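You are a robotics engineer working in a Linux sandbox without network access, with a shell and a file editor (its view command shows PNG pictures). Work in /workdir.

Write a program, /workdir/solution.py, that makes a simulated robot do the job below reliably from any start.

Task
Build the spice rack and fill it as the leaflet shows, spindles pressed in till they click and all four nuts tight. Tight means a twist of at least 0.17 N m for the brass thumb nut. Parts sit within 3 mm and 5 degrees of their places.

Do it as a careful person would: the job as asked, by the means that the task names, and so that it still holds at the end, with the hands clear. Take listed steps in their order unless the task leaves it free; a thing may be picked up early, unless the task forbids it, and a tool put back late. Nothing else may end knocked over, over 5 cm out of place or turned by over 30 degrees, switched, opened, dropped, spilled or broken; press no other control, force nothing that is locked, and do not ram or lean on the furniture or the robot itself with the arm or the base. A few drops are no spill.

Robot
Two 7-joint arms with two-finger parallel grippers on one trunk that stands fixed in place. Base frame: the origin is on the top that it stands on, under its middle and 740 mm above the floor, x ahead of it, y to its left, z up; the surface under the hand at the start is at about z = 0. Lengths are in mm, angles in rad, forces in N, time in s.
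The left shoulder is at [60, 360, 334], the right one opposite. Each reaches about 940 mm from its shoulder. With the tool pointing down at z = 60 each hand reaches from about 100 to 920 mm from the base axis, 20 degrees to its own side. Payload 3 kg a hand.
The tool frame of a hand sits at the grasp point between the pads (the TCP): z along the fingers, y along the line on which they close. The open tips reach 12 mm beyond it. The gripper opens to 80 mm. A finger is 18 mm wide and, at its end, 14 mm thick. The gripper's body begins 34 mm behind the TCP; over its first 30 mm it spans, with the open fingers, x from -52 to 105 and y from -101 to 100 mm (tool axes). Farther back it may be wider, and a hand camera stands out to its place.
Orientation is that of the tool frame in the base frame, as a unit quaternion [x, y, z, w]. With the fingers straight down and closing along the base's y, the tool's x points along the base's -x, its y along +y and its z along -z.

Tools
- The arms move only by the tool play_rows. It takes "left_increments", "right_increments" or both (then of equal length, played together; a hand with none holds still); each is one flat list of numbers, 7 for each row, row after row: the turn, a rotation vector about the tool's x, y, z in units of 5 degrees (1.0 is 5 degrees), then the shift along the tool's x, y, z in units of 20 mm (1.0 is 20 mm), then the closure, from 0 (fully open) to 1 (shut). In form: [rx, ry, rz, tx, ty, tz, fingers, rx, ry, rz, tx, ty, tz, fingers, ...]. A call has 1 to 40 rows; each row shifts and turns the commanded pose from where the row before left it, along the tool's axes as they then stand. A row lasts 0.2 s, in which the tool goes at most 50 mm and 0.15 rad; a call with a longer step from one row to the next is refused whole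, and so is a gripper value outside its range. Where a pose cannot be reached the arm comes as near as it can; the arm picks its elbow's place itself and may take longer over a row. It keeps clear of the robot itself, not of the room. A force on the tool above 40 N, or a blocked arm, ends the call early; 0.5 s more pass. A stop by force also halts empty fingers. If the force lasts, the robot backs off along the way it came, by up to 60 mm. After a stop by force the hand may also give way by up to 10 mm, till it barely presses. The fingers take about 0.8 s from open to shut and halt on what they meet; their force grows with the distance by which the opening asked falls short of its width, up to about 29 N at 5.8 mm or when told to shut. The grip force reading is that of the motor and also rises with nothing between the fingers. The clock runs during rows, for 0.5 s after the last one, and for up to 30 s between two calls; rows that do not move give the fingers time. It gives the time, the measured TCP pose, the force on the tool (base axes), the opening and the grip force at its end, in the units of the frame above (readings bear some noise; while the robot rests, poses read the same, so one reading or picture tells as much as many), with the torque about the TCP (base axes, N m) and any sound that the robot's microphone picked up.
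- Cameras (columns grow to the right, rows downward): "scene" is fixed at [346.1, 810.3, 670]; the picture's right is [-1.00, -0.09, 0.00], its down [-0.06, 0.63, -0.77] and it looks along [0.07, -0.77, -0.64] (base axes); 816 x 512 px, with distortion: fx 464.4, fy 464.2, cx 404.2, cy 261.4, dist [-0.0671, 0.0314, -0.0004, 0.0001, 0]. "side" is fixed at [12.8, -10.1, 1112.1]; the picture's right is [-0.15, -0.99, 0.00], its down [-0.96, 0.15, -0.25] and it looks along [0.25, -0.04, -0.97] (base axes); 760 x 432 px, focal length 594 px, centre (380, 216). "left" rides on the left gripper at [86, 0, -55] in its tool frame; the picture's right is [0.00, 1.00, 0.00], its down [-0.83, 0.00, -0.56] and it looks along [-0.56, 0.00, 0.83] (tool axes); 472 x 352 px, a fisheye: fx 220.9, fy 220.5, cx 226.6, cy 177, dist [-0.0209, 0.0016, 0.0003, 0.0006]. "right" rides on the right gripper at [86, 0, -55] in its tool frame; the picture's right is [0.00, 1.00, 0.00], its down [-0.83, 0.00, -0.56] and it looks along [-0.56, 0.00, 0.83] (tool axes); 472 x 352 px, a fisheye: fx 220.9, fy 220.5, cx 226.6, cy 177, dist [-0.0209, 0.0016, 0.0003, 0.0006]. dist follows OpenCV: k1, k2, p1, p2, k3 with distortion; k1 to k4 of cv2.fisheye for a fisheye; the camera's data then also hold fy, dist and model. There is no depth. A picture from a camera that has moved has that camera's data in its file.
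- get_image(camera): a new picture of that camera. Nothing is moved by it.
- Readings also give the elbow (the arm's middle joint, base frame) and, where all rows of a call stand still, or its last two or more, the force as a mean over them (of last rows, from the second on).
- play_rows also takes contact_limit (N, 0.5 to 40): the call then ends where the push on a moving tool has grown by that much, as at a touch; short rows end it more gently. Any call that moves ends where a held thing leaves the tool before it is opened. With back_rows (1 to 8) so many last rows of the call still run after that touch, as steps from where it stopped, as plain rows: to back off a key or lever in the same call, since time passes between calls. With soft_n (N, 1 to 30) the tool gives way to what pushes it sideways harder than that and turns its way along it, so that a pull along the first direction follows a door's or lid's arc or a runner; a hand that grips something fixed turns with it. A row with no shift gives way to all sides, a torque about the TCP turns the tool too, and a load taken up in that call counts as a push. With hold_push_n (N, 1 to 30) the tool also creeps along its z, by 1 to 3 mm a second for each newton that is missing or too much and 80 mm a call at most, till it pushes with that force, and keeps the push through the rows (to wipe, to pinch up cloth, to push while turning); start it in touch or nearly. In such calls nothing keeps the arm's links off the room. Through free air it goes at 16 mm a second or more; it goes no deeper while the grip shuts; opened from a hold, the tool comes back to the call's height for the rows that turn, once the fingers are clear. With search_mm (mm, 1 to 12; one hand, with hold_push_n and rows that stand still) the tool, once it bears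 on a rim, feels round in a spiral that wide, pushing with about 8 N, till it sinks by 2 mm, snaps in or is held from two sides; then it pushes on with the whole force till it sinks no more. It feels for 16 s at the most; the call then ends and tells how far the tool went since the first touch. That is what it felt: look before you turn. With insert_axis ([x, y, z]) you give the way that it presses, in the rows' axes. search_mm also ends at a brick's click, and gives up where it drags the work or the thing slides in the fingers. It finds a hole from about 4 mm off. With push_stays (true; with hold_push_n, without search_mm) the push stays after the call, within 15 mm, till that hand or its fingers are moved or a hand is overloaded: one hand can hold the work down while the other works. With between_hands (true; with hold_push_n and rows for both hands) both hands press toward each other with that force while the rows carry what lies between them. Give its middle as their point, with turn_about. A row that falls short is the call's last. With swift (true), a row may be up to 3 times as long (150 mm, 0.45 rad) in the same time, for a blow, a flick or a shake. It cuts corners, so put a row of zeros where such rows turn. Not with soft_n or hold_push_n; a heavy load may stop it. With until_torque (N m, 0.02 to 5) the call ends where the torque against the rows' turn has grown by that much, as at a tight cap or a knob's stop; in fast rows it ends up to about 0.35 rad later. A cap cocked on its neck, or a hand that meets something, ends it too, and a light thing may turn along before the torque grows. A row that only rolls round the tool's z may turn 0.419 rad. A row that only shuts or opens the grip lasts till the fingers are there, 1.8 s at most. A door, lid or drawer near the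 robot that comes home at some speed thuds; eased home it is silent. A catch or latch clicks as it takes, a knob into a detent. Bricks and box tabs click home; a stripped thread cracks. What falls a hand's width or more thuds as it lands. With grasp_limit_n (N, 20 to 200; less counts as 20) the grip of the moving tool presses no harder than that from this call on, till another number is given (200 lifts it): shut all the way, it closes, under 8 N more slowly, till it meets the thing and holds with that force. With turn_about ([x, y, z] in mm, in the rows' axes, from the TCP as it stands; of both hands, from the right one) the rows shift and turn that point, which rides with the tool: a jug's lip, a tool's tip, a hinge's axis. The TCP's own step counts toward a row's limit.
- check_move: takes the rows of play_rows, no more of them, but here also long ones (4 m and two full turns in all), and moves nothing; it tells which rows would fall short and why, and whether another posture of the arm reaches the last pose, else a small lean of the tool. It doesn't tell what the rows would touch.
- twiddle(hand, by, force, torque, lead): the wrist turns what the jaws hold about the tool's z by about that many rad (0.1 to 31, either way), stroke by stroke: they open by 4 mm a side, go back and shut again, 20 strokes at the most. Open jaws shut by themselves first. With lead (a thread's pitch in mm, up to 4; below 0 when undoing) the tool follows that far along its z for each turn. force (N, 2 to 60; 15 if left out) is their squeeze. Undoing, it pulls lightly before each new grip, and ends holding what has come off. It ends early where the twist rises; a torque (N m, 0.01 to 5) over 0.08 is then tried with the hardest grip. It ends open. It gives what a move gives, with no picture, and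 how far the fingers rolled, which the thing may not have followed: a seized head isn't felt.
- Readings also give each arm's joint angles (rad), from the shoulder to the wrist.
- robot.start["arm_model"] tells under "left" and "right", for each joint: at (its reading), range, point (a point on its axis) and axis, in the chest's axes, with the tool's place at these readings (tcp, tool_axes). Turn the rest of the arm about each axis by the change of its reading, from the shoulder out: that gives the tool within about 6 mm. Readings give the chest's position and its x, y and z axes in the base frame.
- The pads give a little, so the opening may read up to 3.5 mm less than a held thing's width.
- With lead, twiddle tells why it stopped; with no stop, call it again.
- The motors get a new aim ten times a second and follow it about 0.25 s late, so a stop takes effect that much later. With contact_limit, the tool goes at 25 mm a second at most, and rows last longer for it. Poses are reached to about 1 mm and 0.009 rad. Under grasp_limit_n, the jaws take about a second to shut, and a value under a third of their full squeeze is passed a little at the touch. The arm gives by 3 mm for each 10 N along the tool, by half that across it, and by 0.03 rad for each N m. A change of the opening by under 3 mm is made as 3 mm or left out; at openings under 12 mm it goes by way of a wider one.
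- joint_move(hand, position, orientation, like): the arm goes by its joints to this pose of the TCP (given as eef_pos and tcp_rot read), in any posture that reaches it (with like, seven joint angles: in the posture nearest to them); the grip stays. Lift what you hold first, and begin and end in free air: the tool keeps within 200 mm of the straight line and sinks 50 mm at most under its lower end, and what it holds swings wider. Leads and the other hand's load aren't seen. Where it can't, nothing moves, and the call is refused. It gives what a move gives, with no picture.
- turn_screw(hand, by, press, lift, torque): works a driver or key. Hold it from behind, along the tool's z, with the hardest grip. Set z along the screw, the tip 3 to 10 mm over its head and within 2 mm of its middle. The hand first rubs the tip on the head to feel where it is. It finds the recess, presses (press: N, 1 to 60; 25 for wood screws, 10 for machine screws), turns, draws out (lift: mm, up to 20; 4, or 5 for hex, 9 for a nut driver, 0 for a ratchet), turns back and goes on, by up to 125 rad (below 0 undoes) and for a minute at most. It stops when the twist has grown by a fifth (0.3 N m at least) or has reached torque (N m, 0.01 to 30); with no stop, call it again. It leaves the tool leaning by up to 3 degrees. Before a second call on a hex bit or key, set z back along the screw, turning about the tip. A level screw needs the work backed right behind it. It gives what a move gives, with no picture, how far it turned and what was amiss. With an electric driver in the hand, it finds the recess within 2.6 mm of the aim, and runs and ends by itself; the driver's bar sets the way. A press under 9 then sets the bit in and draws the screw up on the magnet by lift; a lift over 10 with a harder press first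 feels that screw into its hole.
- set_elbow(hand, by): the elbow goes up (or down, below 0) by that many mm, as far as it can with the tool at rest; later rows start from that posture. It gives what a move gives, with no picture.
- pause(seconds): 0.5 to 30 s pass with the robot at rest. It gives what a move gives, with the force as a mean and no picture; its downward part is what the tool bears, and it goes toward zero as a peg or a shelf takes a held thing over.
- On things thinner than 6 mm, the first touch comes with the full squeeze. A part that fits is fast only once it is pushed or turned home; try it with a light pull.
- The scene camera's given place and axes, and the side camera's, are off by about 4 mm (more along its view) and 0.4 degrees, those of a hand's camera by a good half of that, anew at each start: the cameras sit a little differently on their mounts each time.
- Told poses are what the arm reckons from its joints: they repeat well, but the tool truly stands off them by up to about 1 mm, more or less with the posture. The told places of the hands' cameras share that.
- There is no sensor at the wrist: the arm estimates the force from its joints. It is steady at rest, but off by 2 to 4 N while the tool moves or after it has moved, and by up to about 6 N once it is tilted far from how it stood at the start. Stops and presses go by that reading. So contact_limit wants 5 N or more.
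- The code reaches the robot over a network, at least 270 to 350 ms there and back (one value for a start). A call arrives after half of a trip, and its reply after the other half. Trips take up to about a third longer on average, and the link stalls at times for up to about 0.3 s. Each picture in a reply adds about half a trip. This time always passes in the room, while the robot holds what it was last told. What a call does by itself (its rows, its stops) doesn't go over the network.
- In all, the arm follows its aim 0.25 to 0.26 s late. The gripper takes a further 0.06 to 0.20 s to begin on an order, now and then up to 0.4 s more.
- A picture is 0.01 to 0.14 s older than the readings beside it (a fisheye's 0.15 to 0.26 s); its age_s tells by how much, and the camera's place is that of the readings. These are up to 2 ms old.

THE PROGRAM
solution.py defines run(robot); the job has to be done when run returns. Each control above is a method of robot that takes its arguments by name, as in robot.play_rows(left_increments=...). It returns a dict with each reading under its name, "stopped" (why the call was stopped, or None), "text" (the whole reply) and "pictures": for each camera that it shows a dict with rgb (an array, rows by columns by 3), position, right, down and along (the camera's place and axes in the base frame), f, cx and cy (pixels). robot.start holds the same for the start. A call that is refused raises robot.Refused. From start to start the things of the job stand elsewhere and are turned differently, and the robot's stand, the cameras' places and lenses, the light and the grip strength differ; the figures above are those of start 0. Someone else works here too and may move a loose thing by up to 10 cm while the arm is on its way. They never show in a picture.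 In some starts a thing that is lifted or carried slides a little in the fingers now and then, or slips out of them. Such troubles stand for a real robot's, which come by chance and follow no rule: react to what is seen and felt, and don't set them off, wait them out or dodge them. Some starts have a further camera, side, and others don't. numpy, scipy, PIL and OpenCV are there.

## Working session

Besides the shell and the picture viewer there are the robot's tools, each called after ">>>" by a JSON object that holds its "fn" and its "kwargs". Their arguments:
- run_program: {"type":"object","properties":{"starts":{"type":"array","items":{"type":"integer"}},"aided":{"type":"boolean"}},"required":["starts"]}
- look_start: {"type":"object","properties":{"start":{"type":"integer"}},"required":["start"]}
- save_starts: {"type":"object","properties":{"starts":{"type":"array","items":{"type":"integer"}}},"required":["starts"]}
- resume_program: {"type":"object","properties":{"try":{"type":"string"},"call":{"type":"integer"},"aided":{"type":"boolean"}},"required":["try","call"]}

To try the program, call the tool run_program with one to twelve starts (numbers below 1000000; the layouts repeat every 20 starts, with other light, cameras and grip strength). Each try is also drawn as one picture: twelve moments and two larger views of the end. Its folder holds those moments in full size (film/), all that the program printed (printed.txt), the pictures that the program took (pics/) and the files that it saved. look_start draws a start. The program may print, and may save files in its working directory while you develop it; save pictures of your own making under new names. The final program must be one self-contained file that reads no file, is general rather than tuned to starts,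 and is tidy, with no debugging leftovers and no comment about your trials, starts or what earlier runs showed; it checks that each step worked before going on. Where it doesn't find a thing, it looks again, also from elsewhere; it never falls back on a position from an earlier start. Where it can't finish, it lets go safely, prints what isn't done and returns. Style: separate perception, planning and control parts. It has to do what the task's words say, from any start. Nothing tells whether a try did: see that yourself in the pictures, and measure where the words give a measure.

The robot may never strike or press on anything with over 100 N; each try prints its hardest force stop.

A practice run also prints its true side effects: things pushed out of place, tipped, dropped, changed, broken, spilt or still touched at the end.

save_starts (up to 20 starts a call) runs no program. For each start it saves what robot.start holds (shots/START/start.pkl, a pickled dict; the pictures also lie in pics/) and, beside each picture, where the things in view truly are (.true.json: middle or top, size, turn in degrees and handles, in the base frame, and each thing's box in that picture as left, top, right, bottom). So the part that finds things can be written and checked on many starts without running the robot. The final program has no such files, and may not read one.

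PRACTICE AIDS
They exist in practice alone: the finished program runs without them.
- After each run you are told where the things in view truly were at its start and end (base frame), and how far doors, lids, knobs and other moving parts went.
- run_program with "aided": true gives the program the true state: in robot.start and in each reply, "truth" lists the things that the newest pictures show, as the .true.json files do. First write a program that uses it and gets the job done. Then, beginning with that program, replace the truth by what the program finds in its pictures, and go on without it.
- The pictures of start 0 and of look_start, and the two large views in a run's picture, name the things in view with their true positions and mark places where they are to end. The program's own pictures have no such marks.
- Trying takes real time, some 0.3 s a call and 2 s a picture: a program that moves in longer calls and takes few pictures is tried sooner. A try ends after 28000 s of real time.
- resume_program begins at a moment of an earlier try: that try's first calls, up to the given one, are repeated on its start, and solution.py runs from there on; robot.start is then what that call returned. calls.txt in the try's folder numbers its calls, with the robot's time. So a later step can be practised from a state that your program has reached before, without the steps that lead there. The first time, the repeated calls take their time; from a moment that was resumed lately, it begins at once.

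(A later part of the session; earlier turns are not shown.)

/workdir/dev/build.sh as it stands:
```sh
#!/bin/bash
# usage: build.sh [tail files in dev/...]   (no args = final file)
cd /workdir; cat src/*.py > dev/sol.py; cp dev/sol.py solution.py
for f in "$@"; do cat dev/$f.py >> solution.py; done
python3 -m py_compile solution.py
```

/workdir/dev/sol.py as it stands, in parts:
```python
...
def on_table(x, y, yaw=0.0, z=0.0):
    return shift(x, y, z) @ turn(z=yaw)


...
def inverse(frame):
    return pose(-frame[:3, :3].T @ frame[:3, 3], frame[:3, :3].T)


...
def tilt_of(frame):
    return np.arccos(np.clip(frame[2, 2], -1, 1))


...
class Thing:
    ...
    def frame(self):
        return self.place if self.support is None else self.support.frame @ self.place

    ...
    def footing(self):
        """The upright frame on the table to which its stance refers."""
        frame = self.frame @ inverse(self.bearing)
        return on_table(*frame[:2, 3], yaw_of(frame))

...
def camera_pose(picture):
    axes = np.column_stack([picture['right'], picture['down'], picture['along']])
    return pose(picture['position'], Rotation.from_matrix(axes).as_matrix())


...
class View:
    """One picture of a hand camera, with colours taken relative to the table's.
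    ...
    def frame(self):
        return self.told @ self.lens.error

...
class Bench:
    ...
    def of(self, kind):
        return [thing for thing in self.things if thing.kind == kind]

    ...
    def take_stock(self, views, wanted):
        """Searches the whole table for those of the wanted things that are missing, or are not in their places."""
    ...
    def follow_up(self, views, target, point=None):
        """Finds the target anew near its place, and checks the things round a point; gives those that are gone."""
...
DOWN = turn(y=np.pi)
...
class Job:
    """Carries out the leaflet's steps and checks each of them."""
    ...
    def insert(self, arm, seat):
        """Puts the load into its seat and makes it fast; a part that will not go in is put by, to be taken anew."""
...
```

View /workdir/dev/o.png

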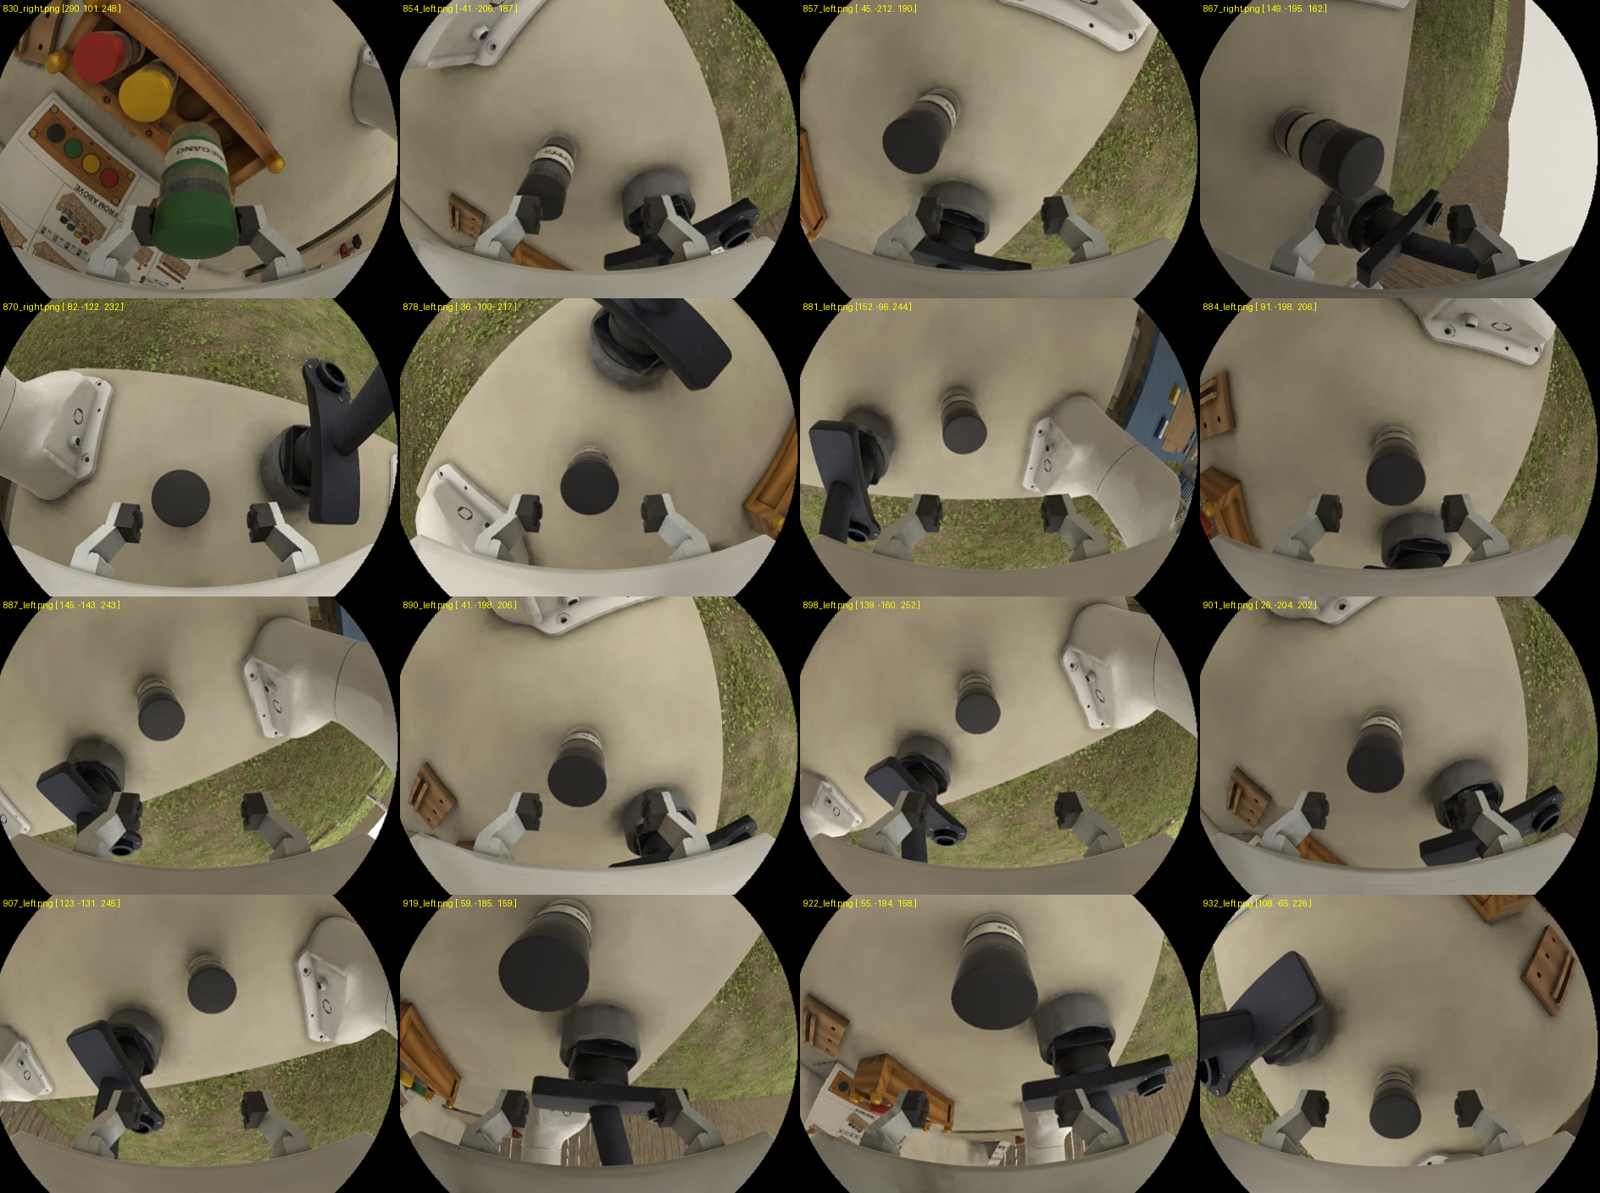

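```bash
cd /workdir; sed -n 1,168p src/c0_cameras.py | sed -n 55,168p; sed -n 8,131p src/c2_search.py; grep -n "def look" -A12 src/g_control.py; grep -n "POLE" src/*.py
```

```text
def sample(image, pixels):
    flat = pixels.reshape(-1, pixels.shape[-2], 2).astype(np.float32)
    return cv2.remap(image, flat, None, cv2.INTER_LINEAR).reshape(pixels.shape[:-1])


def nearest_hit(eye, rays, solids):
    """How far each ray goes till it meets one of the solids."""
    depth = np.full(rays.shape[:-1], np.inf)
    for solid in solids:
        towards = solid.frame[:3, 3] - eye
        distance, radius = np.linalg.norm(towards), np.linalg.norm(solid.half)
        near = rays @ towards > (np.sqrt(distance ** 2 - radius ** 2) if distance > radius else -np.inf)
        if near.any():
            depth[near] = np.minimum(depth[near], solid.hit(eye, rays[near]))
    return depth


class View:
    """One picture of a hand camera, with colours taken relative to the table's.

    `limbs` are the spheres (x, y, z, radius) that the arms filled when it was taken, and `load` is the
    shape of what the hand held, in the tool frame.
    """

    def __init__(self, picture, lens, tool, opening, limbs, load=()):
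        self.lens, self.opening, self.limbs, self.load = lens, opening, limbs, load
        self.told = camera_pose(picture)
        lens.seats.append(inverse(tool) @ self.told)
        self.tool = self.told @ inverse(lens.seat)
        self.rgb = picture['rgb']
        self.table_colour = self._table_colour()

    @property
    def frame(self):
        return self.told @ self.lens.error

    @property
    def eye(self):
        return self.frame[:3, 3]

    def hand(self, margin=2.0, loaded=True):
        solids = hand_solids(self.opening) + list(self.load if loaded else ())
        return [solid.grown(margin).moved(self.tool) for solid in solids]

    def pixels(self, points, frame=None):
        frame = self.frame if frame is None else frame
        return self.lens.pixels((points - frame[:3, 3]) @ frame[:3, :3])

    def shows(self, points, border=3):
        pixels = self.pixels(points)
        within = ((pixels > border) & (pixels < self.lens.size - 1 - border)).all(-1)
        return within & (unit(points - self.eye) @ self.frame[:3, 2] > np.cos(1.04 - border / self.lens.focal[0]))

    def sees(self, points, solids):
        """Which points are in the picture with none of the solids, and no part of the hand, before them."""
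        ranges = np.linalg.norm(points - self.eye, axis=-1)
        return self.shows(points) & (nearest_hit(self.eye, unit(points - self.eye), solids + self.hand()) > ranges - 2)

    def depth(self, solids, spheres=()):
        """Distance to the solids and spheres for every second pixel."""
        depth = nearest_hit(self.eye, self.lens.grid_rays @ self.frame[:3, :3].T, solids)
        for sphere in spheres:
            towards = (sphere[:3] - self.eye) @ self.frame[:3, :3]
            edge = np.sqrt(max(towards @ towards - sphere[3] ** 2, 1.0))
            depth[(self.lens.grid_rays @ towards > edge) & (depth > edge)] = edge
        return depth

    def sight(self, solids, spheres=()):
        """How far each pixel sees before it comes near the solids or spheres."""
        depth = np.where(self.lens.lit, np.minimum(self.depth(solids, spheres), FAR), 0).astype(np.float32)
        depth = cv2.erode(depth, np.ones((3, 3), np.uint8), borderValue=0)
        return cv2.resize(depth, tuple(self.lens.size.tolist()), interpolation=cv2.INTER_NEAREST)

    def _table_colour(self):
        rays = self.lens.grid_rays @ self.frame[:3, :3].T
        ground = self.eye + rays * (self.eye[2] / np.maximum(-rays[..., 2:], 0.05))
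        colours = cv2.resize(self.rgb, rays.shape[1::-1], interpolation=cv2.INTER_AREA).astype(float) + 1
        plain = (self.lens.lit & np.isinf(self.depth(self.hand(4.0))) & (colours.min(-1) > 45)
                 & (colours.max(-1) < 1.7 * colours.min(-1)))
        on_top = plain & (ground[..., 0] > -50) & (ground[..., 0] < 650) & (np.abs(ground[..., 1]) < 520)
        chosen = colours[on_top if on_top.sum() > 1500 else plain if plain.any() else self.lens.lit]
        return np.median(chosen / chosen[:, 1:2], 0) * np.percentile(chosen[:, 1], 60)

    def relative(self, blur=0.6):
        return cv2.GaussianBlur((self.rgb / self.table_colour).astype(np.float32), (0, 0), blur) + 0.03

    def contrast(self, colour):
        """A picture that is about 0 on the table and about 1 on things of the colour."""
        red, green, blue = cv2.split(self.relative())
        if colour == 'green':
            return (green - red) / (green + red) / 0.38
        if colour == 'black':
            return (0.95 - np.maximum(red, green)) / 0.62
        return (red - blue) / (0.45 if colour == 'warm' else 0.7)

    def likeness(self, colour):
        """How surely each pixel is of the colour, from 0 to 1; 'warm' is wood, brass, red or yellow."""
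        red, green, blue = cv2.split(self.relative())
        warmth, redness = np.log(red / blue), np.log(red / green)
        dark = ramp(0.56 - np.maximum(red, green) + np.clip(-warmth, 0, 0.2), 0, 0.14)
        if colour == 'table':
            return ramp(0.3 - np.abs(warmth), 0, 0.14) * ramp(0.16 - np.abs(redness), 0, 0.08) * (1 - dark)
        if colour == 'warm':
            warm = ramp(warmth, 0.25, 0.55) * ramp(redness, 0.0, 0.08)
            return cv2.morphologyEx(warm, cv2.MORPH_CLOSE, np.ones((3, 3)))
        if colour == 'red':
            return ramp(redness, 0.35, 0.6) * ramp(redness - 0.65 * warmth, 0, 0.15)
        if colour == 'yellow':
            return ramp(warmth, 0.5, 0.85) * ramp(0.3 * warmth - redness, 0, 0.08) * ramp(redness, -0.1, 0)
        if colour == 'green':
            return ramp(-redness, 0.2, 0.38) * ramp(-warmth, -0.2, 0)
        return dark * ramp(0.15 - warmth, 0, 0.15) * ramp(redness, -0.35, -0.2)
WHOLE_TABLE = ((-90, 690), (-780, 780))


class Search:
    """Maps of where some views show things standing on the table, with what is known already left out.

    A spot lies under a thing only if the whole column over it has the thing's colour, so that even a
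    single view gives a footprint.
    """

    def __init__(self, views, fixed, area=WHOLE_TABLE):
        self.views = views
        self.grid = np.stack(np.meshgrid(*(np.arange(*span, CELL) for span in area)), -1)
        self.sight = {view: view.sight(view.hand(4.0) + fixed, view.limbs) for view in views}
        self.unexplained = {view: np.ones_like(self.sight[view], bool) for view in views}
        self.rays, self.images = {}, {}

    def leave_out(self, solids):
        for view in self.views:
            sight = view.sight(solids)
            self.sight[view] = np.minimum(self.sight[view], sight)
            self.unexplained[view] &= sight == FAR

    def _slice(self, view, z, colour):
        """For the grid at a height: whether the view can tell, the colour's likeness and the table's."""
        if (view, z) not in self.rays:
            points = np.dstack([self.grid, np.full(self.grid.shape[:2], z)])
            pixels = np.clip(np.round(view.pixels(points)), 0, view.lens.size - 1)
            self.rays[view, z] = ((pixels[..., 1] * view.lens.size[0] + pixels[..., 0]).astype(np.int32),
                                  np.linalg.norm(points - view.eye, axis=-1).astype(np.int16))
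        for name in (colour, 'table'):
            if (view, name) not in self.images:
                self.images[view, name] = view.likeness(name)
        pixels, distances = self.rays[view, z]
        seen = self.sight[view].take(pixels) > distances
        if colour == 'warm':
            seen &= self.unexplained[view].take(pixels)
        return seen, self.images[view, colour].take(pixels), seen * self.images[view, 'table'].take(pixels)

    def footprints(self, colour, low, high):
        """Near 1 where the colour fills the heights from low to high, near -1 on bare table."""
        heights = sorted({round(z) for z in np.linspace(low, high, 2 + int((high - low) / 25))})
        total, weight = 0.0, 0.03
        for view in self.views:
            seen, like, bare = zip(*(self._slice(view, z, colour) for z in heights))
            seen, like, bare = np.min(seen, 0), np.min(like, 0), np.max(bare, 0)
            nearness = np.float32(300) / self.rays[view, heights[0]][1]
            nearness *= nearness * nearness
            total = total + nearness * (seen * like - bare)
            weight = weight + nearness * np.maximum(seen, bare)
        return (total / weight).astype(np.float32)

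    def peaks(self, scores, count, spacing):
        """The indices of the highest scores that lie at least the spacing apart."""
        scores, found = scores.copy(), []
        for _ in range(count):
            found.append(np.unravel_index(scores.argmax(), scores.shape))
            scores[np.linalg.norm(self.grid - self.grid[found[-1]], axis=-1) < spacing] = -np.inf
        return found

    def candidates(self, shape, count, widest_yaw, before=None):
        """The likeliest poses of a shape on the table, and last the one it had before, each with a score up to 1."""
        bulk = [solid for solid in shape if solid.extent[0] * solid.extent[1] > 70] or shape[:1]
        solids = [solid for solid in bulk if solid.colour]
        spans = [s.frame[2, 3] + (s.half[0] * np.array([0.2, 0.6]) if s.is_round and not is_upright(s.frame)
                                  else (s.extent[2] - 2) * np.array([-1, 1])) for s in solids]
        maps = [self.footprints(solid.colour, *span) for solid, span in zip(solids, spans)]
        ground = self.footprints(solids[0].colour, 2, np.max(spans))
        reach = max(np.linalg.norm(solid.frame[:2, 3]) + np.linalg.norm(solid.extent[:2]) for solid in bulk)
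        steps = CELL * np.arange(-int(reach / CELL) - 5, int(reach / CELL) + 6)
        spots = np.stack([*np.meshgrid(steps, steps), np.zeros((len(steps),) * 2)], -1)
        turns = 0 if all(s.is_round and is_upright(s.frame) for s in solids) else int(widest_yaw * (reach + 13) / 7)
        yaws = (0 if before is None else yaw_of(before)) + np.arange(-turns, max(turns, 1)) * widest_yaw / max(turns, 1)

        def mean_over(area, values):
            return cv2.filter2D(values, -1, (area / area.sum()).astype(np.float32), borderType=cv2.BORDER_CONSTANT)

        scores = []
        for yaw in yaws:
            turned = carry(turn(z=-yaw), spots)
            distances = {solid: solid.distance(turned + (0, 0, solid.frame[2, 3])) for solid in bulk}
            cores = [distances[solid] < -min(4, 0.4 * solid.extent[:2].min()) for solid in solids]
            inside = np.average(list(map(mean_over, cores, maps)), 0, [core.sum() ** 0.5 for core in cores])
            around = -mean_over(np.abs(np.min(list(distances.values()), 0) - 8) < 5, ground)
            scores.append(np.minimum(inside, (inside + 2 * around) / 3))
        best, which = np.max(scores, 0), np.argmax(scores, 0)
        offers = [(best[i], on_table(*self.grid[i], yaws[which[i]])) for i in self.peaks(best, count, 20)]
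        if before is not None:
            offers.append((scores[turns].flat[np.linalg.norm(self.grid - before[:2, 3], axis=-1).argmin()], before))
        return offers

    def _jar_pattern(self, colour, frames):
        """How plainly the views show a lying jar at each frame: its lid's colour, and its label's dark edges."""
        angles = np.linspace(-1.2, 1.2, 5)
        normals = np.column_stack([-np.cos(angles), np.sin(angles), 0 * angles])
        lid_edge_label = np.array([(79.5, 88.5), (25.5, 53.5), (31, 48)])
        rings = 22 * normals + np.multiply.outer(lid_edge_label, (0, 0, 1))[:, :, None]
        points = np.einsum('fij,kraj->kfrai', frames[:, :3, :3], rings) + frames[:, None, None, :3, 3]
        normals = (normals @ frames[:, :3, :3].transpose(0, 2, 1))[:, None]
        total, weight = np.zeros((2, len(frames), 2)), 0.3
        for view in self.views:
            if view.shows(points[0, 0, 0, 2], -30):
                ranges, pixels = np.linalg.norm(view.eye - points, axis=-1), view.pixels(points)
                facing = ((view.eye - points) * normals).sum(-1) > 0.2 * ranges
                seen = facing & (sample(self.sight[view], pixels) > ranges)
                seen = np.array([seen[0], seen[1] & seen[2]]) * (300 / ranges[:2]) ** 3
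                edge, label = sample(view.relative()[..., 2].copy(), pixels[1:])
                total += (seen * [sample(view.likeness(colour), pixels[0]), label - edge]).sum(-1)
                weight = weight + seen.sum(-1)
        return (0.7, 0.8) @ (total / weight).mean(-1)

    def lying_jars(self, colour, count):
        """The likeliest footings of a jar that lies, each with a score up to about 1."""
        lids, offers = cv2.blur(self.footprints(colour, 26, 35), (3, 3)), []
        for peak in self.peaks(lids, count, 30):
            lid = on_table(*self.grid[peak])
            for step, yaws in ((4, np.arange(-24, 24) * np.pi / 24), (1.5, np.arange(-4, 5) * 0.025)):
                steps = step * np.arange(-3, 4)
                near = np.array([lid @ on_table(*offset) for offset in itertools.product(steps, steps, yaws)])
                scores = self._jar_pattern(colour, near @ shift(-38) @ STANCES[f'{colour} jar'][ON_END])
                lid = near[scores.argmax()]
            offers.append((scores.max(), lid @ shift(-38)))
        return sorted(offers, key=lambda offer: -offer[0])

139:    def look(self):
140-        picture = self.call('get_image', camera=self.name)['pictures'][self.name]
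141-        own = self.body()[:(self.chain.links <= 3).sum()]
142-        return View(picture, self.lens, self.tool, self.opening, np.concatenate([own, self.other.body()]), self.held())
143-
144-    def feel_in(self, push, radius):
145-        """Feels round in a spiral for the hole that the held thing rests beside."""
146-        self.play([self.aim] * 2, hold_push_n=push, search_mm=radius, insert_axis=(-self.aim[2, :3]).tolist())
147-        self.aim = self.tool
148-
149-    def quarter_roll(self):
150-        """Turns the hand about its own axis, the way that the wrist has more room."""
151-        way = np.sign(self.chain.low[6] + self.chain.high[6] - 2 * self.posture[6]) * self.chain.roll_sense
src/e_planning.py:7:POLE = [cylinder(52, (0, 70)), box((-130, 76), 60, (0, 140)),
src/e_planning.py:12:FROM_POLE, FROM_OTHER_ARM, FROM_OTHER_COLUMN, TCP_FROM_COLUMNS = 6.0, 52.0, 42.0, 130.0
src/e_planning.py:85:                 gap_to_solids(centres[:, far], radii[far] + FROM_POLE, POLE),
src/h_job.py:50:        self.bench = Bench(POLE + left.chain.stand + right.chain.stand)
```

```bash
cd /workdir; sed -n 1,54p src/c0_cameras.py; sed -n 5,12p src/e_planning.py; cat src/c1_fit.py | sed -n 1,143p; ls shots | head -30 | tr '\n' ' '; grep -n "jar" src/b_parts.py
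```

```text
# ======================================================================================================
# Perception: cameras
# ======================================================================================================

FAR = 5000.0


def camera_pose(picture):
    axes = np.column_stack([picture['right'], picture['down'], picture['along']])
    return pose(picture['position'], Rotation.from_matrix(axes).as_matrix())


class Lens:
    """A hand camera: its optics, its told seat on the tool, and the error found in that seat."""

    def __init__(self, picture, tool):
        self.focal = np.array([picture['f'], picture.get('fy', picture['f'])], float)
        self.centre = np.array([picture['cx'], picture['cy']], float)
        self.bend = np.array(picture.get('dist', np.zeros(4)), float)[:4]
        self.seats = [inverse(tool) @ camera_pose(picture)]
        self.error, self.is_calibrated = np.eye(4), False
        height, width = picture['rgb'].shape[:2]
        self.size = np.array([width, height])
        grid = np.stack(np.meshgrid(np.arange(0, width, 2), np.arange(0, height, 2)), -1) + 0.5
        self.grid_rays = self.rays(grid)
        self.lit = self.grid_rays[..., 2] > np.cos(1.03)

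    @property
    def seat(self):
        mean = np.mean(self.seats, 0)
        return pose(mean[:3, 3], Rotation.from_matrix(mean[:3, :3]).as_matrix())

    def spread(self, angle):
        square = angle * angle
        k = self.bend
        return 1 + square * (k[0] + square * (k[1] + square * (k[2] + square * k[3])))

    def pixels(self, points):
        radius = np.hypot(points[..., 0], points[..., 1]) + 1e-9
        angle = np.minimum(np.arctan2(radius, points[..., 2]), 1.6)
        return self.centre + self.focal * points[..., :2] * (angle * self.spread(angle) / radius)[..., None]

    def rays(self, pixels):
        flat = (pixels - self.centre) / self.focal
        angle = radius = np.linalg.norm(flat, axis=-1, keepdims=True)
        for _ in range(4):
            angle = radius / self.spread(angle)
        return np.concatenate([unit(flat) * np.sin(angle), np.cos(angle)], -1)


def ramp(values, low, high):
    return np.clip((values - low) / (high - low), 0, 1)
# ======================================================================================================

POLE = [cylinder(52, (0, 70)), box((-130, 76), 60, (0, 140)),
        cylinder(26, (0, 1000)).moved(shift(z=120) @ turn(y=-0.23))]
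WALL = box((725, 900), 4000, (-100, 2000))
LINK, BODY, CAMERA, FINGER = range(4)
FROM_ITSELF, FROM_OTHER_STAND = np.array([14.0, 32.0, 21.0, 6.0]), np.array([14.0, 32.0, 30.0, 6.0])
FROM_POLE, FROM_OTHER_ARM, FROM_OTHER_COLUMN, TCP_FROM_COLUMNS = 6.0, 52.0, 42.0, 130.0


# ======================================================================================================
# Perception: fitting the parts' outlines to pictures
# ======================================================================================================

def rim_of(solid, eye, spacing):
    """Points on the outline of a solid as seen from the eye, and the outline's direction at each."""
    o, half = solid.local(eye), solid.half
    points, tangents = [np.zeros((0, 3))], [np.zeros((0, 3))]

    def add_line(middle, axis, reach):
        count = int(np.clip(2 * reach / spacing, 1, 60))
        along = np.eye(3)[axis]
        points.append(middle + ((np.arange(count) + 0.5) / count * 2 - 1)[:, None] * reach * 0.97 * along)
        tangents.append(np.tile(along, (count, 1)))

    if solid.is_round:
        angles = np.linspace(0, 2 * np.pi, int(np.clip(2 * np.pi * half[0] / spacing, 10, 60)), endpoint=False)
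        out = np.column_stack([np.cos(angles), np.sin(angles), 0 * angles])
        for side in (-1, 1):
            edge = (out @ o > half[0]) != (side * o[2] > half[2])
            points.append(out[edge] * half[0] + (0, 0, side * half[2]))
            tangents.append(np.cross((0, 0, 1), out[edge]))
            if np.hypot(o[0], o[1]) > half[0]:
                angle = np.arctan2(o[1], o[0]) + side * np.arccos(half[0] / np.hypot(o[0], o[1]))
                add_line(half[0] * np.array([np.cos(angle), np.sin(angle), 0]), 2, half[2])
    else:
        for axis, first, second in ((0, 1, 2), (1, 2, 0), (2, 0, 1)):
            for a, b in ((1, 1), (1, -1), (-1, 1), (-1, -1)):
                if (a * o[first] > half[first]) != (b * o[second] > half[second]) and half[axis] > 1:
                    add_line(half * (a * np.eye(3)[first] + b * np.eye(3)[second]), axis, half[axis])
    return carry(solid.frame, np.concatenate(points)), np.concatenate(tangents) @ solid.frame[:3, :3].T


class Edges:
    """Where a picture shows a thing's outline against the table, next to where the model has it."""

    def __init__(self, view, solids, others, reach, images):
        self.view = view
        eye, focal = view.eye, view.lens.focal[0]
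        rows = [np.zeros((0, 7))]
        for solid in solids:
            if solid.colour is None:
                continue
            spacing = 2.5 * max(solid.distance(eye[None])[0], 60) / focal
            points, tangents = rim_of(solid, eye, spacing)
            outward = unit(np.cross(tangents, points - eye))
            outward *= np.sign(((points - solid.frame[:3, 3]) * outward).sum(1))[:, None]
            ranges = np.linalg.norm(points - eye, axis=1)
            rays = unit(unit(points - eye) + np.array([-2.5, 0.7, 2, 4])[:, None, None] / focal * outward)
            foreign = nearest_hit(eye, rays, others)
            clear = (view.shows(points, 4) & (foreign[0] > ranges) & np.isinf(foreign[1:]).all(0)
                     & np.isinf(nearest_hit(eye, rays[1:], solids)).all(0))
            if not clear.any():
                continue
            points, tangents, outward = points[clear], tangents[clear], outward[clear]
            pixels = view.pixels(points)
            along = unit(view.pixels(points + 0.1 * tangents) - pixels)
            normals = view.pixels(points + 0.1 * outward) - pixels
            normals = unit(normals - (normals * along).sum(1, keepdims=True) * along)
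            if (view, solid.colour) not in images:
                images[view, solid.colour] = view.contrast(solid.colour)
            offsets, found = self._search(images[view, solid.colour], pixels, normals, reach)
            rows.append(np.column_stack([points, normals, (normals * pixels).sum(1) + offsets, found]))
        rows = np.concatenate(rows)
        self.points, self.normals, self.places, self.found = rows[:, :3], rows[:, 3:5], rows[:, 5], rows[:, 6] > 0

    @staticmethod
    def _search(image, pixels, normals, reach):
        steps = np.arange(-reach - 3, reach + 3.1, 0.5)
        profiles = sample(image, pixels[:, None] + steps[:, None] * normals[:, None])
        inside, outside = (profiles[:, 1:-11] + profiles[:, 3:-9]) / 2, (profiles[:, 9:-3] + profiles[:, 11:-1]) / 2
        fall = profiles[:, 5:-7] - profiles[:, 7:-5]
        merit = np.minimum(inside, 0.9) - 1.5 * np.abs(outside) + fall - 0.25 * np.abs(steps[6:-6]) / reach
        best, rows = merit.argmax(1), np.arange(len(pixels))
        window = best[:, None] + np.arange(2, 11)
        drops = np.maximum(profiles[rows[:, None], window - 1] - profiles[rows[:, None], window + 1], 0) ** 2
        offsets = (drops * steps[window]).sum(1) / (drops.sum(1) + 1e-9)
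        return offsets, (inside - outside)[rows, best] > np.maximum(0.25, np.abs(outside[rows, best]) * 0.8)

    def misses(self, motion, camera):
        pixels = self.view.pixels(carry(motion, self.points), camera)
        return self.places - (self.normals * pixels).sum(1)


def small_motion(values):
    """A pose from three shifts and three turns, the turns in mm at a lever of 100 mm."""
    return pose(values[:3], Rotation.from_rotvec(np.asarray(values[3:]) / 100).as_matrix())


STANDING = (15, 15, 0, 0, 0, 15)
STANDING_ROUND = (15, 15, 0, 0, 0, 0)


class Fit:
    """The pose at which a shape's outline best matches the views.

    `freedom` tells how far each of the six ways of moving (about `pivot`) may be off. With `in_hand` the
    pose is relative to the tool. With `calibrate` the seat of the views' camera is corrected as well.
    """

    def __init__(self, shape, frame, views, others, freedom, reaches=(8, 4, 2, 2), pivot=None, in_hand=False,
                 calibrate=False):
        self.frame, self.share, self.count = frame, 0.0, 0
        pivot = pose(frame[:3, 3]) if pivot is None else pivot
        limits = np.array([*freedom, *(np.array([3, 3, 3, 0.6, 0.6, 0.6]) * calibrate), 0.4], float)
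        free = np.flatnonzero(limits)
        values, images = np.zeros(13), {}
        lens, seat = views[0].lens, views[0].lens.error
        bases = [view.tool if in_hand else np.eye(4) for view in views]

        def motion(v):
            return pivot @ small_motion(v[:6]) @ inverse(pivot)

        for reach in reaches:
            undo = inverse(motion(values))
            edges = [Edges(view, [s.moved(base @ self.frame) for s in shape], others + view.hand(loaded=not in_hand),
                           reach, images) for view, base in zip(views, bases)]
            found = np.concatenate([e.found for e in edges])
            self.count = len(found)
            if found.sum() < 6:
                self.share = 0.0
                break

            def misses(v):
                step, error = motion(v) @ undo, seat @ small_motion(v[6:12])
                return np.concatenate([e.misses(base @ step @ inverse(base), e.view.told @ error if calibrate else None)
                                       for e, base in zip(edges, bases)]) - v[12]

            now = misses(values)
            slopes = np.column_stack([(now - misses(values + 0.1 * np.eye(13)[i])) / 0.1 for i in free])
            change = np.zeros(len(free))
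            for scale in (reach / 2, reach / 3, reach / 4, reach / 4):
                weights = found / (1 + ((now - slopes @ change) / scale) ** 2) ** 2
                normal = (slopes.T * weights) @ slopes + np.diag(limits[free] ** -2.0)
                change = np.linalg.solve(normal, (slopes.T * weights) @ now - values[free] / limits[free] ** 2)
            values[free] += change
            self.frame = motion(values) @ frame
            if calibrate:
                lens.error = seat @ small_motion(values[6:12])
            self.share = float(np.mean(found & (np.abs(now - slopes @ change) < 1.2)))
        self.values = values
0 1 10 11 12 13 14 15 16 17 18 19 2 3 4 5 6 7 8 9 16:def jar_shape(colour):
31:    **{f'{colour} jar': jar_shape(colour) for colour in COLOURS},
34:JARS, BOARDS = [f'{colour} jar' for colour in COLOURS], ['back board', 'end board']
35:STRIPES = {jar: [cylinder(22.2, (z, z + 4), colour) for z in (23.5, 51.5)] for jar, colour in zip(JARS, COLOURS)}
48:for jar in JARS:
49:    STANCES[jar].append(toppled(jar, y=np.pi / 2))
```

>>> {"fn": "save_starts", "kwargs": {"starts": [246]}}

```text
shots/246: start.pkl, pics/000_scene.true.json, pics/000_right.true.json, pics/000_left.true.json, pics/000_side.true.json
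```

```bash
cd /workdir; dev/build.sh >/dev/null; cp bak/final_056.py solution.py; cat > dev/offl.py <<'EOF'
"views of a run without a log, from its pictures"
import sys,glob,json,pickle,numpy as np
sys.path.insert(0,'/workdir/dev')
import sol; from sol import *
from PIL import Image
def load(run,start):
    class R: pass
    r=R(); r.start=pickle.load(open(f'/workdir/shots/{start}/start.pkl','rb'))
    job=Job(r); V={}
    for f in sorted(glob.glob(f'/workdir/runs/{run}/pics/*.png'),key=lambda f:int(f.split('/')[-1].split('_')[0])):
        n,c=f.split('/')[-1][:-4].split('_')
        if c not in('left','right') or int(n)==0: continue
        V[int(n)]=(f,c)
    def view(n,opening=80):
        f,c=V[n]; a=[a for a in job.arms if a.name==c][0]
        p=json.load(open(f[:-3]+'json')); p['rgb']=np.array(Image.open(f).convert('RGB'))
        tool=camera_pose(p)@inverse(a.lens.seats[0])
        return View(p,a.lens,tool,opening,np.zeros((0,4)))
    return job,V,view
EOF
cat > /tmp/a1.py <<'EOF'
import sys; sys.path.insert(0,'/workdir/dev')
from offl import *
sol.note=lambda t,l=0: print('   ',t)
job,V,view=load('056_start246',246); B=job.bench
print(list(V)[:60])
for n in (854,857,867,870,878,881,884,887,890,898,901,907,919,922,932):
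    v=view(n); print(n,np.round(v.tool[:3,3]),'tilt %.2f'%tilt_of(DOWN@v.tool), np.round(v.tool[:3,2],2))
for a in job.arms: a.lens.is_calibrated=True
jar=B.of('black jar')[0]
for pair in ((854,857),(867,870),(878,),(881,884),(887,890),(898,901),(907,),(919,922),(932,)):
    for fallen in (False,True):
        jar.place,jar.missing,jar.fallen=on_table(70,-135),False,fallen
        print(pair,fallen)
        B.follow_up([view(n) for n in pair],jar)
        print('  ->',jar.stance,np.round(jar.footing[:2,3]),jar.missing)
EOF
OMP_NUM_THREADS=1 python3 /tmp/a1.py
```

```text
[8, 11, 13, 16, 18, 26, 28, 31, 33, 36, 43, 45, 48, 50, 58, 61, 63, 66, 70, 73, 83, 86, 101, 103, 112, 116, 128, 130, 140, 143, 153, 155, 164, 168, 178, 180, 189, 191, 193, 195, 197, 204, 206, 208, 210, 212, 218, 220, 231, 234, 239, 242, 252, 255, 266, 269, 283, 285, 292, 295]
854 [   9. -138.  130.] tilt 0.07 [ 0.03 -0.07 -1.  ]
857 [   9. -139.  130.] tilt 0.07 [ 0.03 -0.06 -1.  ]
867 [  87. -121.  130.] tilt 0.95 [-0.8  -0.18 -0.58]
870 [  87. -121.  130.] tilt 0.95 [-0.79 -0.18 -0.58]
878 [  74. -136.  130.] tilt 0.47 [-0.33  0.31 -0.89]
881 [  73. -134.  191.] tilt 0.27 [ 0.07 -0.26 -0.96]
884 [  72. -132.  130.] tilt 0.28 [ 0.07 -0.26 -0.96]
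887 [  59. -134.  190.] tilt 0.27 [-0.07 -0.26 -0.96]
890 [  59. -133.  130.] tilt 0.27 [-0.08 -0.26 -0.96]
898 [  58. -132.  198.] tilt 0.12 [-0.05 -0.11 -0.99]
901 [  58. -131.  138.] tilt 0.12 [-0.05 -0.11 -0.99]
907 [  40. -109.  190.] tilt 0.00 [-0.  0. -1.]
919 [ 33. -89. 138.] tilt 0.36 [-0.09  0.34 -0.94]
922 [ 82. -98. 137.] tilt 0.36 [ 0.09  0.34 -0.94]
932 [  82. -109.  138.] tilt 0.48 [ 0.24  0.4  -0.89]
(854, 857) False
      spot black jar 0 0.99 0.85 [  69. -138.]
      spot black jar 0 0.99 0.85 [  69. -138.]
  -> 0 [  69. -138.] False
(854, 857) True
      spot black jar 0 0.99 0.85 [  69. -138.]
      spot black jar 0 0.99 0.85 [  69. -138.]
      spot black jar 1 0.82 0.04 [   3. -113.]
      spot black jar 1 0.82 0.03 [ 20. -54.]
      spot black jar 1 0.78 0.00 [ 85. -95.]
  -> 0 [  69. -138.] False
(867, 870) False
      spot black jar 0 0.92 0.65 [  72. -134.]
      spot black jar 0 0.91 0.65 [  72. -134.]
  -> 0 [  72. -134.] False
(867, 870) True
      spot black jar 0 0.92 0.65 [  72. -134.]
      spot black jar 0 0.91 0.65 [  72. -134.]
      spot black jar 1 0.75 0.07 [  3. -83.]
      spot black jar 1 0.71 0.15 [  60. -136.]
      spot black jar 1 0.68 0.05 [   4. -177.]
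  -> 0 [  72. -134.] False
(878,) False
      spot black jar 0 0.99 0.98 [  68. -133.]
      spot black jar 0 0.99 0.98 [  68. -133.]
  -> 0 [  68. -133.] False
(878,) True
      spot black jar 0 0.99 0.98 [  68. -133.]
      spot black jar 0 0.99 0.98 [  68. -133.]
      spot black jar 1 1.03 0.12 [  36. -204.]
      spot black jar 1 1.01 0.07 [  59. -220.]
      spot black jar 1 0.88 0.12 [ 153. -136.]
  -> 0 [  68. -133.] False
(881, 884) False
      spot black jar 0 0.95 0.73 [  71. -135.]
      spot black jar 0 0.94 0.73 [  71. -135.]
  -> 0 [  71. -135.] False
(881, 884) True
      spot black jar 0 0.95 0.73 [  71. -135.]
      spot black jar 0 0.94 0.73 [  71. -135.]
      spot black jar 1 0.85 0.29 [-47. -39.]
      spot black jar 1 0.74 0.06 [ 43. -43.]
      spot black jar 1 0.74 0.06 [ 44. -43.]
  -> 0 [  71. -135.] False
(887, 890) False
      spot black jar 0 0.99 0.56 [  70. -136.]
      spot black jar 0 0.99 0.56 [  70. -136.]
  -> 0 [  70. -136.] False
(887, 890) True
      spot black jar 0 0.99 0.56 [  70. -136.]
      spot black jar 0 0.99 0.56 [  70. -136.]
      spot black jar 1 0.79 0.07 [  43. -140.]
      spot black jar 1 0.72 0.14 [  -7. -169.]
      spot black jar 1 0.66 0.03 [ -23. -123.]
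  -> 0 [  70. -136.] False
(898, 901) False
      spot black jar 0 0.99 0.74 [  71. -135.]
      spot black jar 0 0.99 0.74 [  71. -135.]
  -> 0 [  71. -135.] False
(898, 901) True
      spot black jar 0 0.99 0.74 [  71. -135.]
      spot black jar 0 0.99 0.74 [  71. -135.]
      spot black jar 1 0.78 0.09 [  47. -134.]
      spot black jar 1 0.78 0.07 [  48. -134.]
      spot black jar 1 0.70 0.13 [ 152. -116.]
  -> 0 [  71. -135.] False
(907,) False
      spot black jar 0 0.99 1.00 [  71. -134.]
      spot black jar 0 0.99 1.00 [  71. -134.]
  -> 0 [  71. -134.] False
(907,) True
      spot black jar 0 0.99 1.00 [  71. -134.]
      spot black jar 0 0.99 1.00 [  71. -134.]
      spot black jar 1 0.98 0.23 [ -22. -138.]
      spot black jar 1 0.95 0.14 [  -6. -180.]
      spot black jar 1 0.93 0.15 [ -8. -95.]
  -> 0 [  71. -134.] False
(919, 922) False
      spot black jar 0 0.96 0.34 [  70. -135.]
      spot black jar 0 0.85 0.00 [ 33. -80.]
      spot black jar 0 0.96 0.34 [  70. -135.]
  -> 0 [  70. -135.] False
(919, 922) True
      spot black jar 0 0.96 0.34 [  70. -135.]
      spot black jar 0 0.85 0.00 [ 33. -80.]
      spot black jar 0 0.96 0.34 [  70. -135.]
      spot black jar 1 0.85 0.12 [  23. -177.]
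      spot black jar 1 0.84 0.13 [  61. -174.]
      spot black jar 1 0.84 0.05 [  30. -170.]
  -> 0 [  70. -135.] False
(932,) False
      spot black jar 0 0.99 1.00 [  72. -131.]
      spot black jar 0 0.84 1.00 [  72. -131.]
  -> 0 [  72. -131.] False
(932,) True
      spot black jar 0 0.99 1.00 [  72. -131.]
      spot black jar 0 0.84 1.00 [  72. -131.]
      spot black jar 1 1.00 0.16 [  -8. -184.]
      spot black jar 1 0.94 0.11 [  88. -220.]
      spot black jar 1 0.87 0.21 [ 131. -172.]
  -> 0 [  72. -131.] False
```

```bash
cd /workdir; cat > /tmp/a2.py <<'EOF'
import sys; sys.path.insert(0,'/workdir/dev')
from offl import *
sol.note=lambda t,l=0: print('   ',t) if 'black' in t else None
job,V,view=load('056_start246',246); B=job.bench
out=[]
for n in V:
    v=view(n); out.append(f'{n}{V[n][1][0]}({v.tool[0,3]:.0f},{v.tool[1,3]:.0f},{v.tool[2,3]:.0f})')
print(' '.join(out))
views=[view(n) for n in list(V)[:10]]
B.take_stock(views,B.landmarks)
print([(t.kind,np.round(t.frame[:2,3])) for t in B.landmarks if not t.missing])
EOF
OMP_NUM_THREADS=1 python3 /tmp/a2.py; grep -n "def stops" -A62 src/f_grasps.py
```

```text
8l(184,12,326) 11l(431,65,327) 13l(440,327,327) 16l(382,583,326) 18l(139,688,326) 26r(182,-13,326) 28r(431,-64,326) 31r(441,-325,326) 33r(385,-582,327) 36r(140,-689,327) 43r(349,147,160) 45r(348,147,160) 48r(348,148,160) 50r(350,148,160) 58l(350,148,159) 61l(351,147,160) 63l(351,147,160) 66l(351,147,160) 70l(452,236,122) 73l(452,236,122) 83l(200,-40,122) 86l(200,-41,122) 101r(431,-127,158) 103r(431,-127,158) 112r(317,112,158) 116r(317,113,158) 128r(435,-73,162) 130r(434,-73,162) 140r(397,94,161) 143r(396,93,162) 153r(389,-92,162) 155r(388,-92,162) 164r(391,148,162) 168r(390,148,161) 178l(387,149,161) 180l(387,148,162) 189l(184,12,327) 191l(432,65,326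) 193l(440,327,327) 195l(382,583,326) 197l(139,689,327) 204r(183,-13,326) 206r(431,-65,327) 208r(439,-327,327) 210r(384,-582,327) 212r(140,-689,327) 218l(441,144,183) 220l(441,144,123) 231l(220,23,122) 234l(220,23,122) 239l(249,-110,122) 242l(248,-109,122) 252l(246,-107,125) 255l(247,-107,124) 266l(392,157,161) 269l(391,157,161) 283r(341,-108,162) 285r(340,-109,162) 292r(381,203,162) 295r(381,204,162) 311r(217,273,211) 315r(217,273,152) 323r(349,271,153) 326r(349,270,153) 338r(121,71,152) 340r(122,71,152) 348l(184,12,326) 350l(432,65,327) 352l(441,326,327) 354l(383,582,327) 356l(139,688,326) 362r(183,-13,327) 364r(432,-66,327) 367r(440,-326,326) 369r(383,-582,327) 371r(140,-689,327) 376r(122,72,152) 378r(123,72,152) 388r(383,20,152) 391r(384,19,152) 404l(180,486,124) 406l(180,487,124) 416l(324,53,185) 419l(325,53,124) 429l(303,569,121) 431l(304,569,122) 440l(388,149,122) 443l(388,148,122) 456r(200,-42,122) 458r(200,-42,122) 465r(295,262,188) 467r(295,263,128) 487r(246,340,122) 490r(245,341,122) 499r(321,9,128) 502r(321,10,128) 523l(136,545,124) 526l(136,546,124) 538l(184,12,326) 541l(432,65,326) 543l(441,326,327) 545l(383,582,326) 548l(140,689,327) 553r(183,-14,327) 555r(430,-65,327) 557r(439,-327,326) 559r(382,-583,326) 561r(139,-690,327) 569l(198,570,53) 573l(198,570,52) 583l(402,13,128) 586l(402,14,128) 602r(393,12,134) 604r(394,11,134) 622l(161,416,57) 636l(183,12,327) 638l(432,65,326) 640l(440,325,326) 642l(383,582,327) 644l(139,689,327) 649r(183,-12,327) 651r(431,-66,327) 653r(440,-326,327) 655r(383,-583,327) 657r(139,-689,327) 664r(276,424,184) 667r(276,425,124) 681l(183,12,327) 683l(432,65,326) 685l(440,327,327) 687l(383,583,327) 689l(139,688,326) 695r(182,-12,326) 697r(431,-65,327) 699r(441,-326,326) 701r(383,-583,327) 703r(139,-690,327) 712r(276,424,123) 715r(275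,424,124) 724r(200,-40,123) 727r(201,-40,123) 736r(200,-41,122) 738r(201,-41,122) 745r(387,262,128) 748r(388,263,128) 771l(157,-238,193) 779l(356,51,193) 782l(355,51,192) 791l(440,425,193) 793l(439,425,193) 801l(352,106,193) 804l(353,107,193) 817r(478,-255,193) 819r(479,-255,193) 827r(350,162,193) 830r(349,164,193) 854l(9,-138,130) 857l(9,-139,130) 867r(87,-121,130) 870r(87,-121,130) 878l(74,-136,130) 881l(73,-134,191) 884l(72,-132,130) 887l(59,-134,190) 890l(59,-133,130) 898l(58,-132,198) 901l(58,-131,138) 907l(40,-109,190) 919l(33,-89,138) 922l(82,-98,137) 932l(82,-109,138)
    leaflet 0.80 ('red', 'yellow', 'green', 'black')
      spot black jar 0 0.91 0.89 [  68. -135.]
[('leaflet', array([494., 194.])), ('red jar', array([ 155., -236.])), ('yellow jar', array([437., 424.])), ('green jar', array([ 479., -257.])), ('black jar', array([  68., -135.])), ('shelf', array([349., 148.]))]
152:def stops_at(space, frames, grasps, opening, lifts, near=None):
153-    """For each grasp, the easiest way down to a part in any of the poses, by the first of the lifts if it may be."""
154-    hand = hand_spheres(opening)
155-    tools = frames @ grasps[:, None]
156-    tilts = np.arccos(np.clip(-tools[..., 2, 2], -1, 1))
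157-    costs = 6 * shortfall(tools[..., 2, 3] - tips_below(tilts), -1, 1.4) + 2 * ramp(tilts, 0.9, 1.5)
158-    costs[(np.abs(tools[..., 2, 1]) > 0.1) | (tilts > 1.55)] = np.inf
159-    sound = np.isfinite(costs)
160-    if sound.any():
161-        costs[sound] += 2 * shortfall(space.hand_gaps(tools[sound], hand), 1.4, 8)
162-    postures, strains = np.zeros(costs.shape + (2, 7)), np.full(costs.shape, np.inf)
163-    for lift, extra in zip(lifts, (0.0, 1.0)):
164-        wanted = np.isfinite(costs) & (strains.min(1, keepdims=True) > 2 * extra)
165-        if wanted.any():
166-            found, strain = space.reach(np.stack([raised(tools[wanted], lift), tools[wanted]], 1), hand)
167-            better = strain + extra < strains[wanted]
168-            postures[wanted] = np.where(better[:, None, None], found, postures[wanted])
169-            strains[wanted] = np.minimum(strain + extra, strains[wanted])
170-    costs += strains
171-    order = costs if near is None else costs + 0.25 * posture_distance(postures[:, :, 0], near)
172-    return [Stop(costs[i, j], frames[j], postures[i, j]) for i, j in enumerate(order.argmin(1))]
173-
174-
175-class Transfer:
176-    """One arm takes a thing by one of a hold's grasps to a goal: its seat, or for now a spot on the table."""
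177-
178-    def __init__(self, arm, thing, hold, index, start, end, goal, seat):
179-        self.arm, self.thing, self.hold, self.goal, self.seat = arm, thing, hold, goal, seat
180-        self.approach, self.grasp = hold.approaches[index], hold.grasps[index]
181-        self.start, self.end, self.cost = start, end, hold.costs[index] + start.cost + end.cost
182-
183-
184-def bother_of_moving(thing):
185-    return 0.8 + thing.shape[0].half[0] / 70
186-
187-
188-def can_twirl(grasp):
189-    return tilt_of(DOWN @ grasp) < 0.11
190-
191-
192-def cheapest(options):
193-    options = [option for option in options if option is not None and np.isfinite(option.cost)]
194-    return min(options, key=lambda option: option.cost, default=None)
195-
196-
197-class Planner:
198-    """Chooses arms, grasps and places to put things by, from what is believed about the table."""
199-
200-    def __init__(self, arms, bench):
201-        self.arms, self.bench = arms, bench
202-
203-    def space(self, arm, *without, alone=False):
204-        return Space(arm.chain, arm.other.chain, self.bench.solids(*without), None if alone else arm.other.body())
205-
206:    def stops(self, arm, thing, hold, frame, grasps, opening, seat=None, without=(), near=None):
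207-        """The ways down to a thing, if it stood at the frame."""
208-        space = self.space(arm, thing, *without, alone=True)
209-        solids = [solid.moved(frame) for solid in thing.shape]
210-        space.things += solids[thing.kind == 'shelf':]
211-        bottom, top = bounds(solids, 2)
212-        least_lift = max(seat.entry + 14 if seat else 0, (top - bottom) / 2 + 25 if top > 93 and not seat else 0, 36)
213-        full_lift = CEILING - bottom
214-        found = stops_at(space, frame @ hold.turns, grasps, opening, (max(full_lift, least_lift), least_lift), near)
215-        if seat and seat.kind == 'nut':
216-            for stop, grasp in zip(found, grasps):
217-                stop.cost += self._twirling(space, stop, grasp) if np.isfinite(stop.cost) else 0
218-        return found
219-
220-    @staticmethod
221-    def _twirling(space, stop, grasp):
222-        """The strain of turning the hand all round over a stud; a hand that leans has to come again for that."""
223-        if not can_twirl(grasp):
224-            return 4.0 if tilt_of(DOWN @ grasp) > 0.55 else np.inf
225-        postures = np.tile(stop.postures[1], (16, 1))
226-        postures[:, 6] = np.linspace(space.chain.low[6], space.chain.high[6], 16)
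227-        of_hand, _, spare = space.gaps(postures, hand_spheres(36))
228-        return float(shortfall(of_hand.min(), 1.0, 1.5) + 2.5 * shortfall(spare.min(), 6, 40))
229-
230-    def transfer(self, things, goal, seat=None, without=(), hold=None):
231-        """The easiest way for one arm to bring one of the things straight to the goal."""
232-        hold, best = hold or hold_for(things[0]), None
233-        on_stud = seat and seat.kind == 'nut' and things[0].seat is seat
234-        for low, high in ((-1, 0.0),) if on_stud else ((-1, 0.65), (0.65, 1.7), (1.7, np.inf)):
235-            chosen = np.flatnonzero((hold.costs > low) & (hold.costs <= high))
236-            for arm in self.arms:
237-                if not len(chosen) or best and best.cost < low + 0.6:
238-                    continue
239-                ends = self.stops(arm, things[0], hold, goal, hold.grasps[chosen], hold.loose, seat, without)
240-                bound = best.cost if best else np.inf
241-                usable = [(i, end) for i, end in zip(chosen, ends) if hold.costs[i] + end.cost < bound]
242-                for thing in things if usable else ():
243-                    approaches = hold.approaches[[i for i, _ in usable]]
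244-                    starts = self.stops(arm, thing, hold, thing.frame, approaches, hold.wide, thing.seat, without)
245-                    best = cheapest([best] + [Transfer(arm, thing, hold, i, start, end, goal, seat)
246-                                              for (i, end), start in zip(usable, starts)])
247-        return best
248-
249-    def _table_poses(self, thing, bearing):
250-        """Footings for a thing on the table before the robot, the spheres that it fills there, and how unhandy each is.
251-
252-        A toppled part is best laid with its top towards a shoulder, and with room there for a leaning hand.
253-        """
254-        top = bearing[:3, 2] * (1, 1, 0)
255-        spheres = thing.bulk.moved(bearing).spheres(25)
256-        if not is_upright(bearing):
257-            yaws = np.arange(-4, 4) * np.pi / 4
258-            hand = [(*(85 * top + side * np.cross(top, (0, 0, 70)))[:2], 85, 18) for side in (-1, 0, 1)]
259-            spheres = np.vstack([spheres, hand])
260-        else:
261-            yaws = [0.0] if thing.shape[0].is_round else yaw_of(thing.frame) + np.arange(-6, 6) * np.pi / 12
262-        frames = np.array([on_table(x, y, yaw) for yaw in yaws
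263-                           for x in range(160, 560, 20) for y in range(-400, 401, 20)])
264-        centres = carry_each(frames, spheres[:, :3])
265-        ways = np.array([arm.chain.shoulder[:2] - frames[:, :2, 3] for arm in self.arms])
266-        reach = np.linalg.norm(ways, axis=-1)
267-        costs = ((np.maximum(330 - reach, 0) + np.maximum(reach - 640, 0)).sum(0) / 100
268-                 + np.linalg.norm(frames[:, :2, 3] - (330, 0), axis=1) / 700
```

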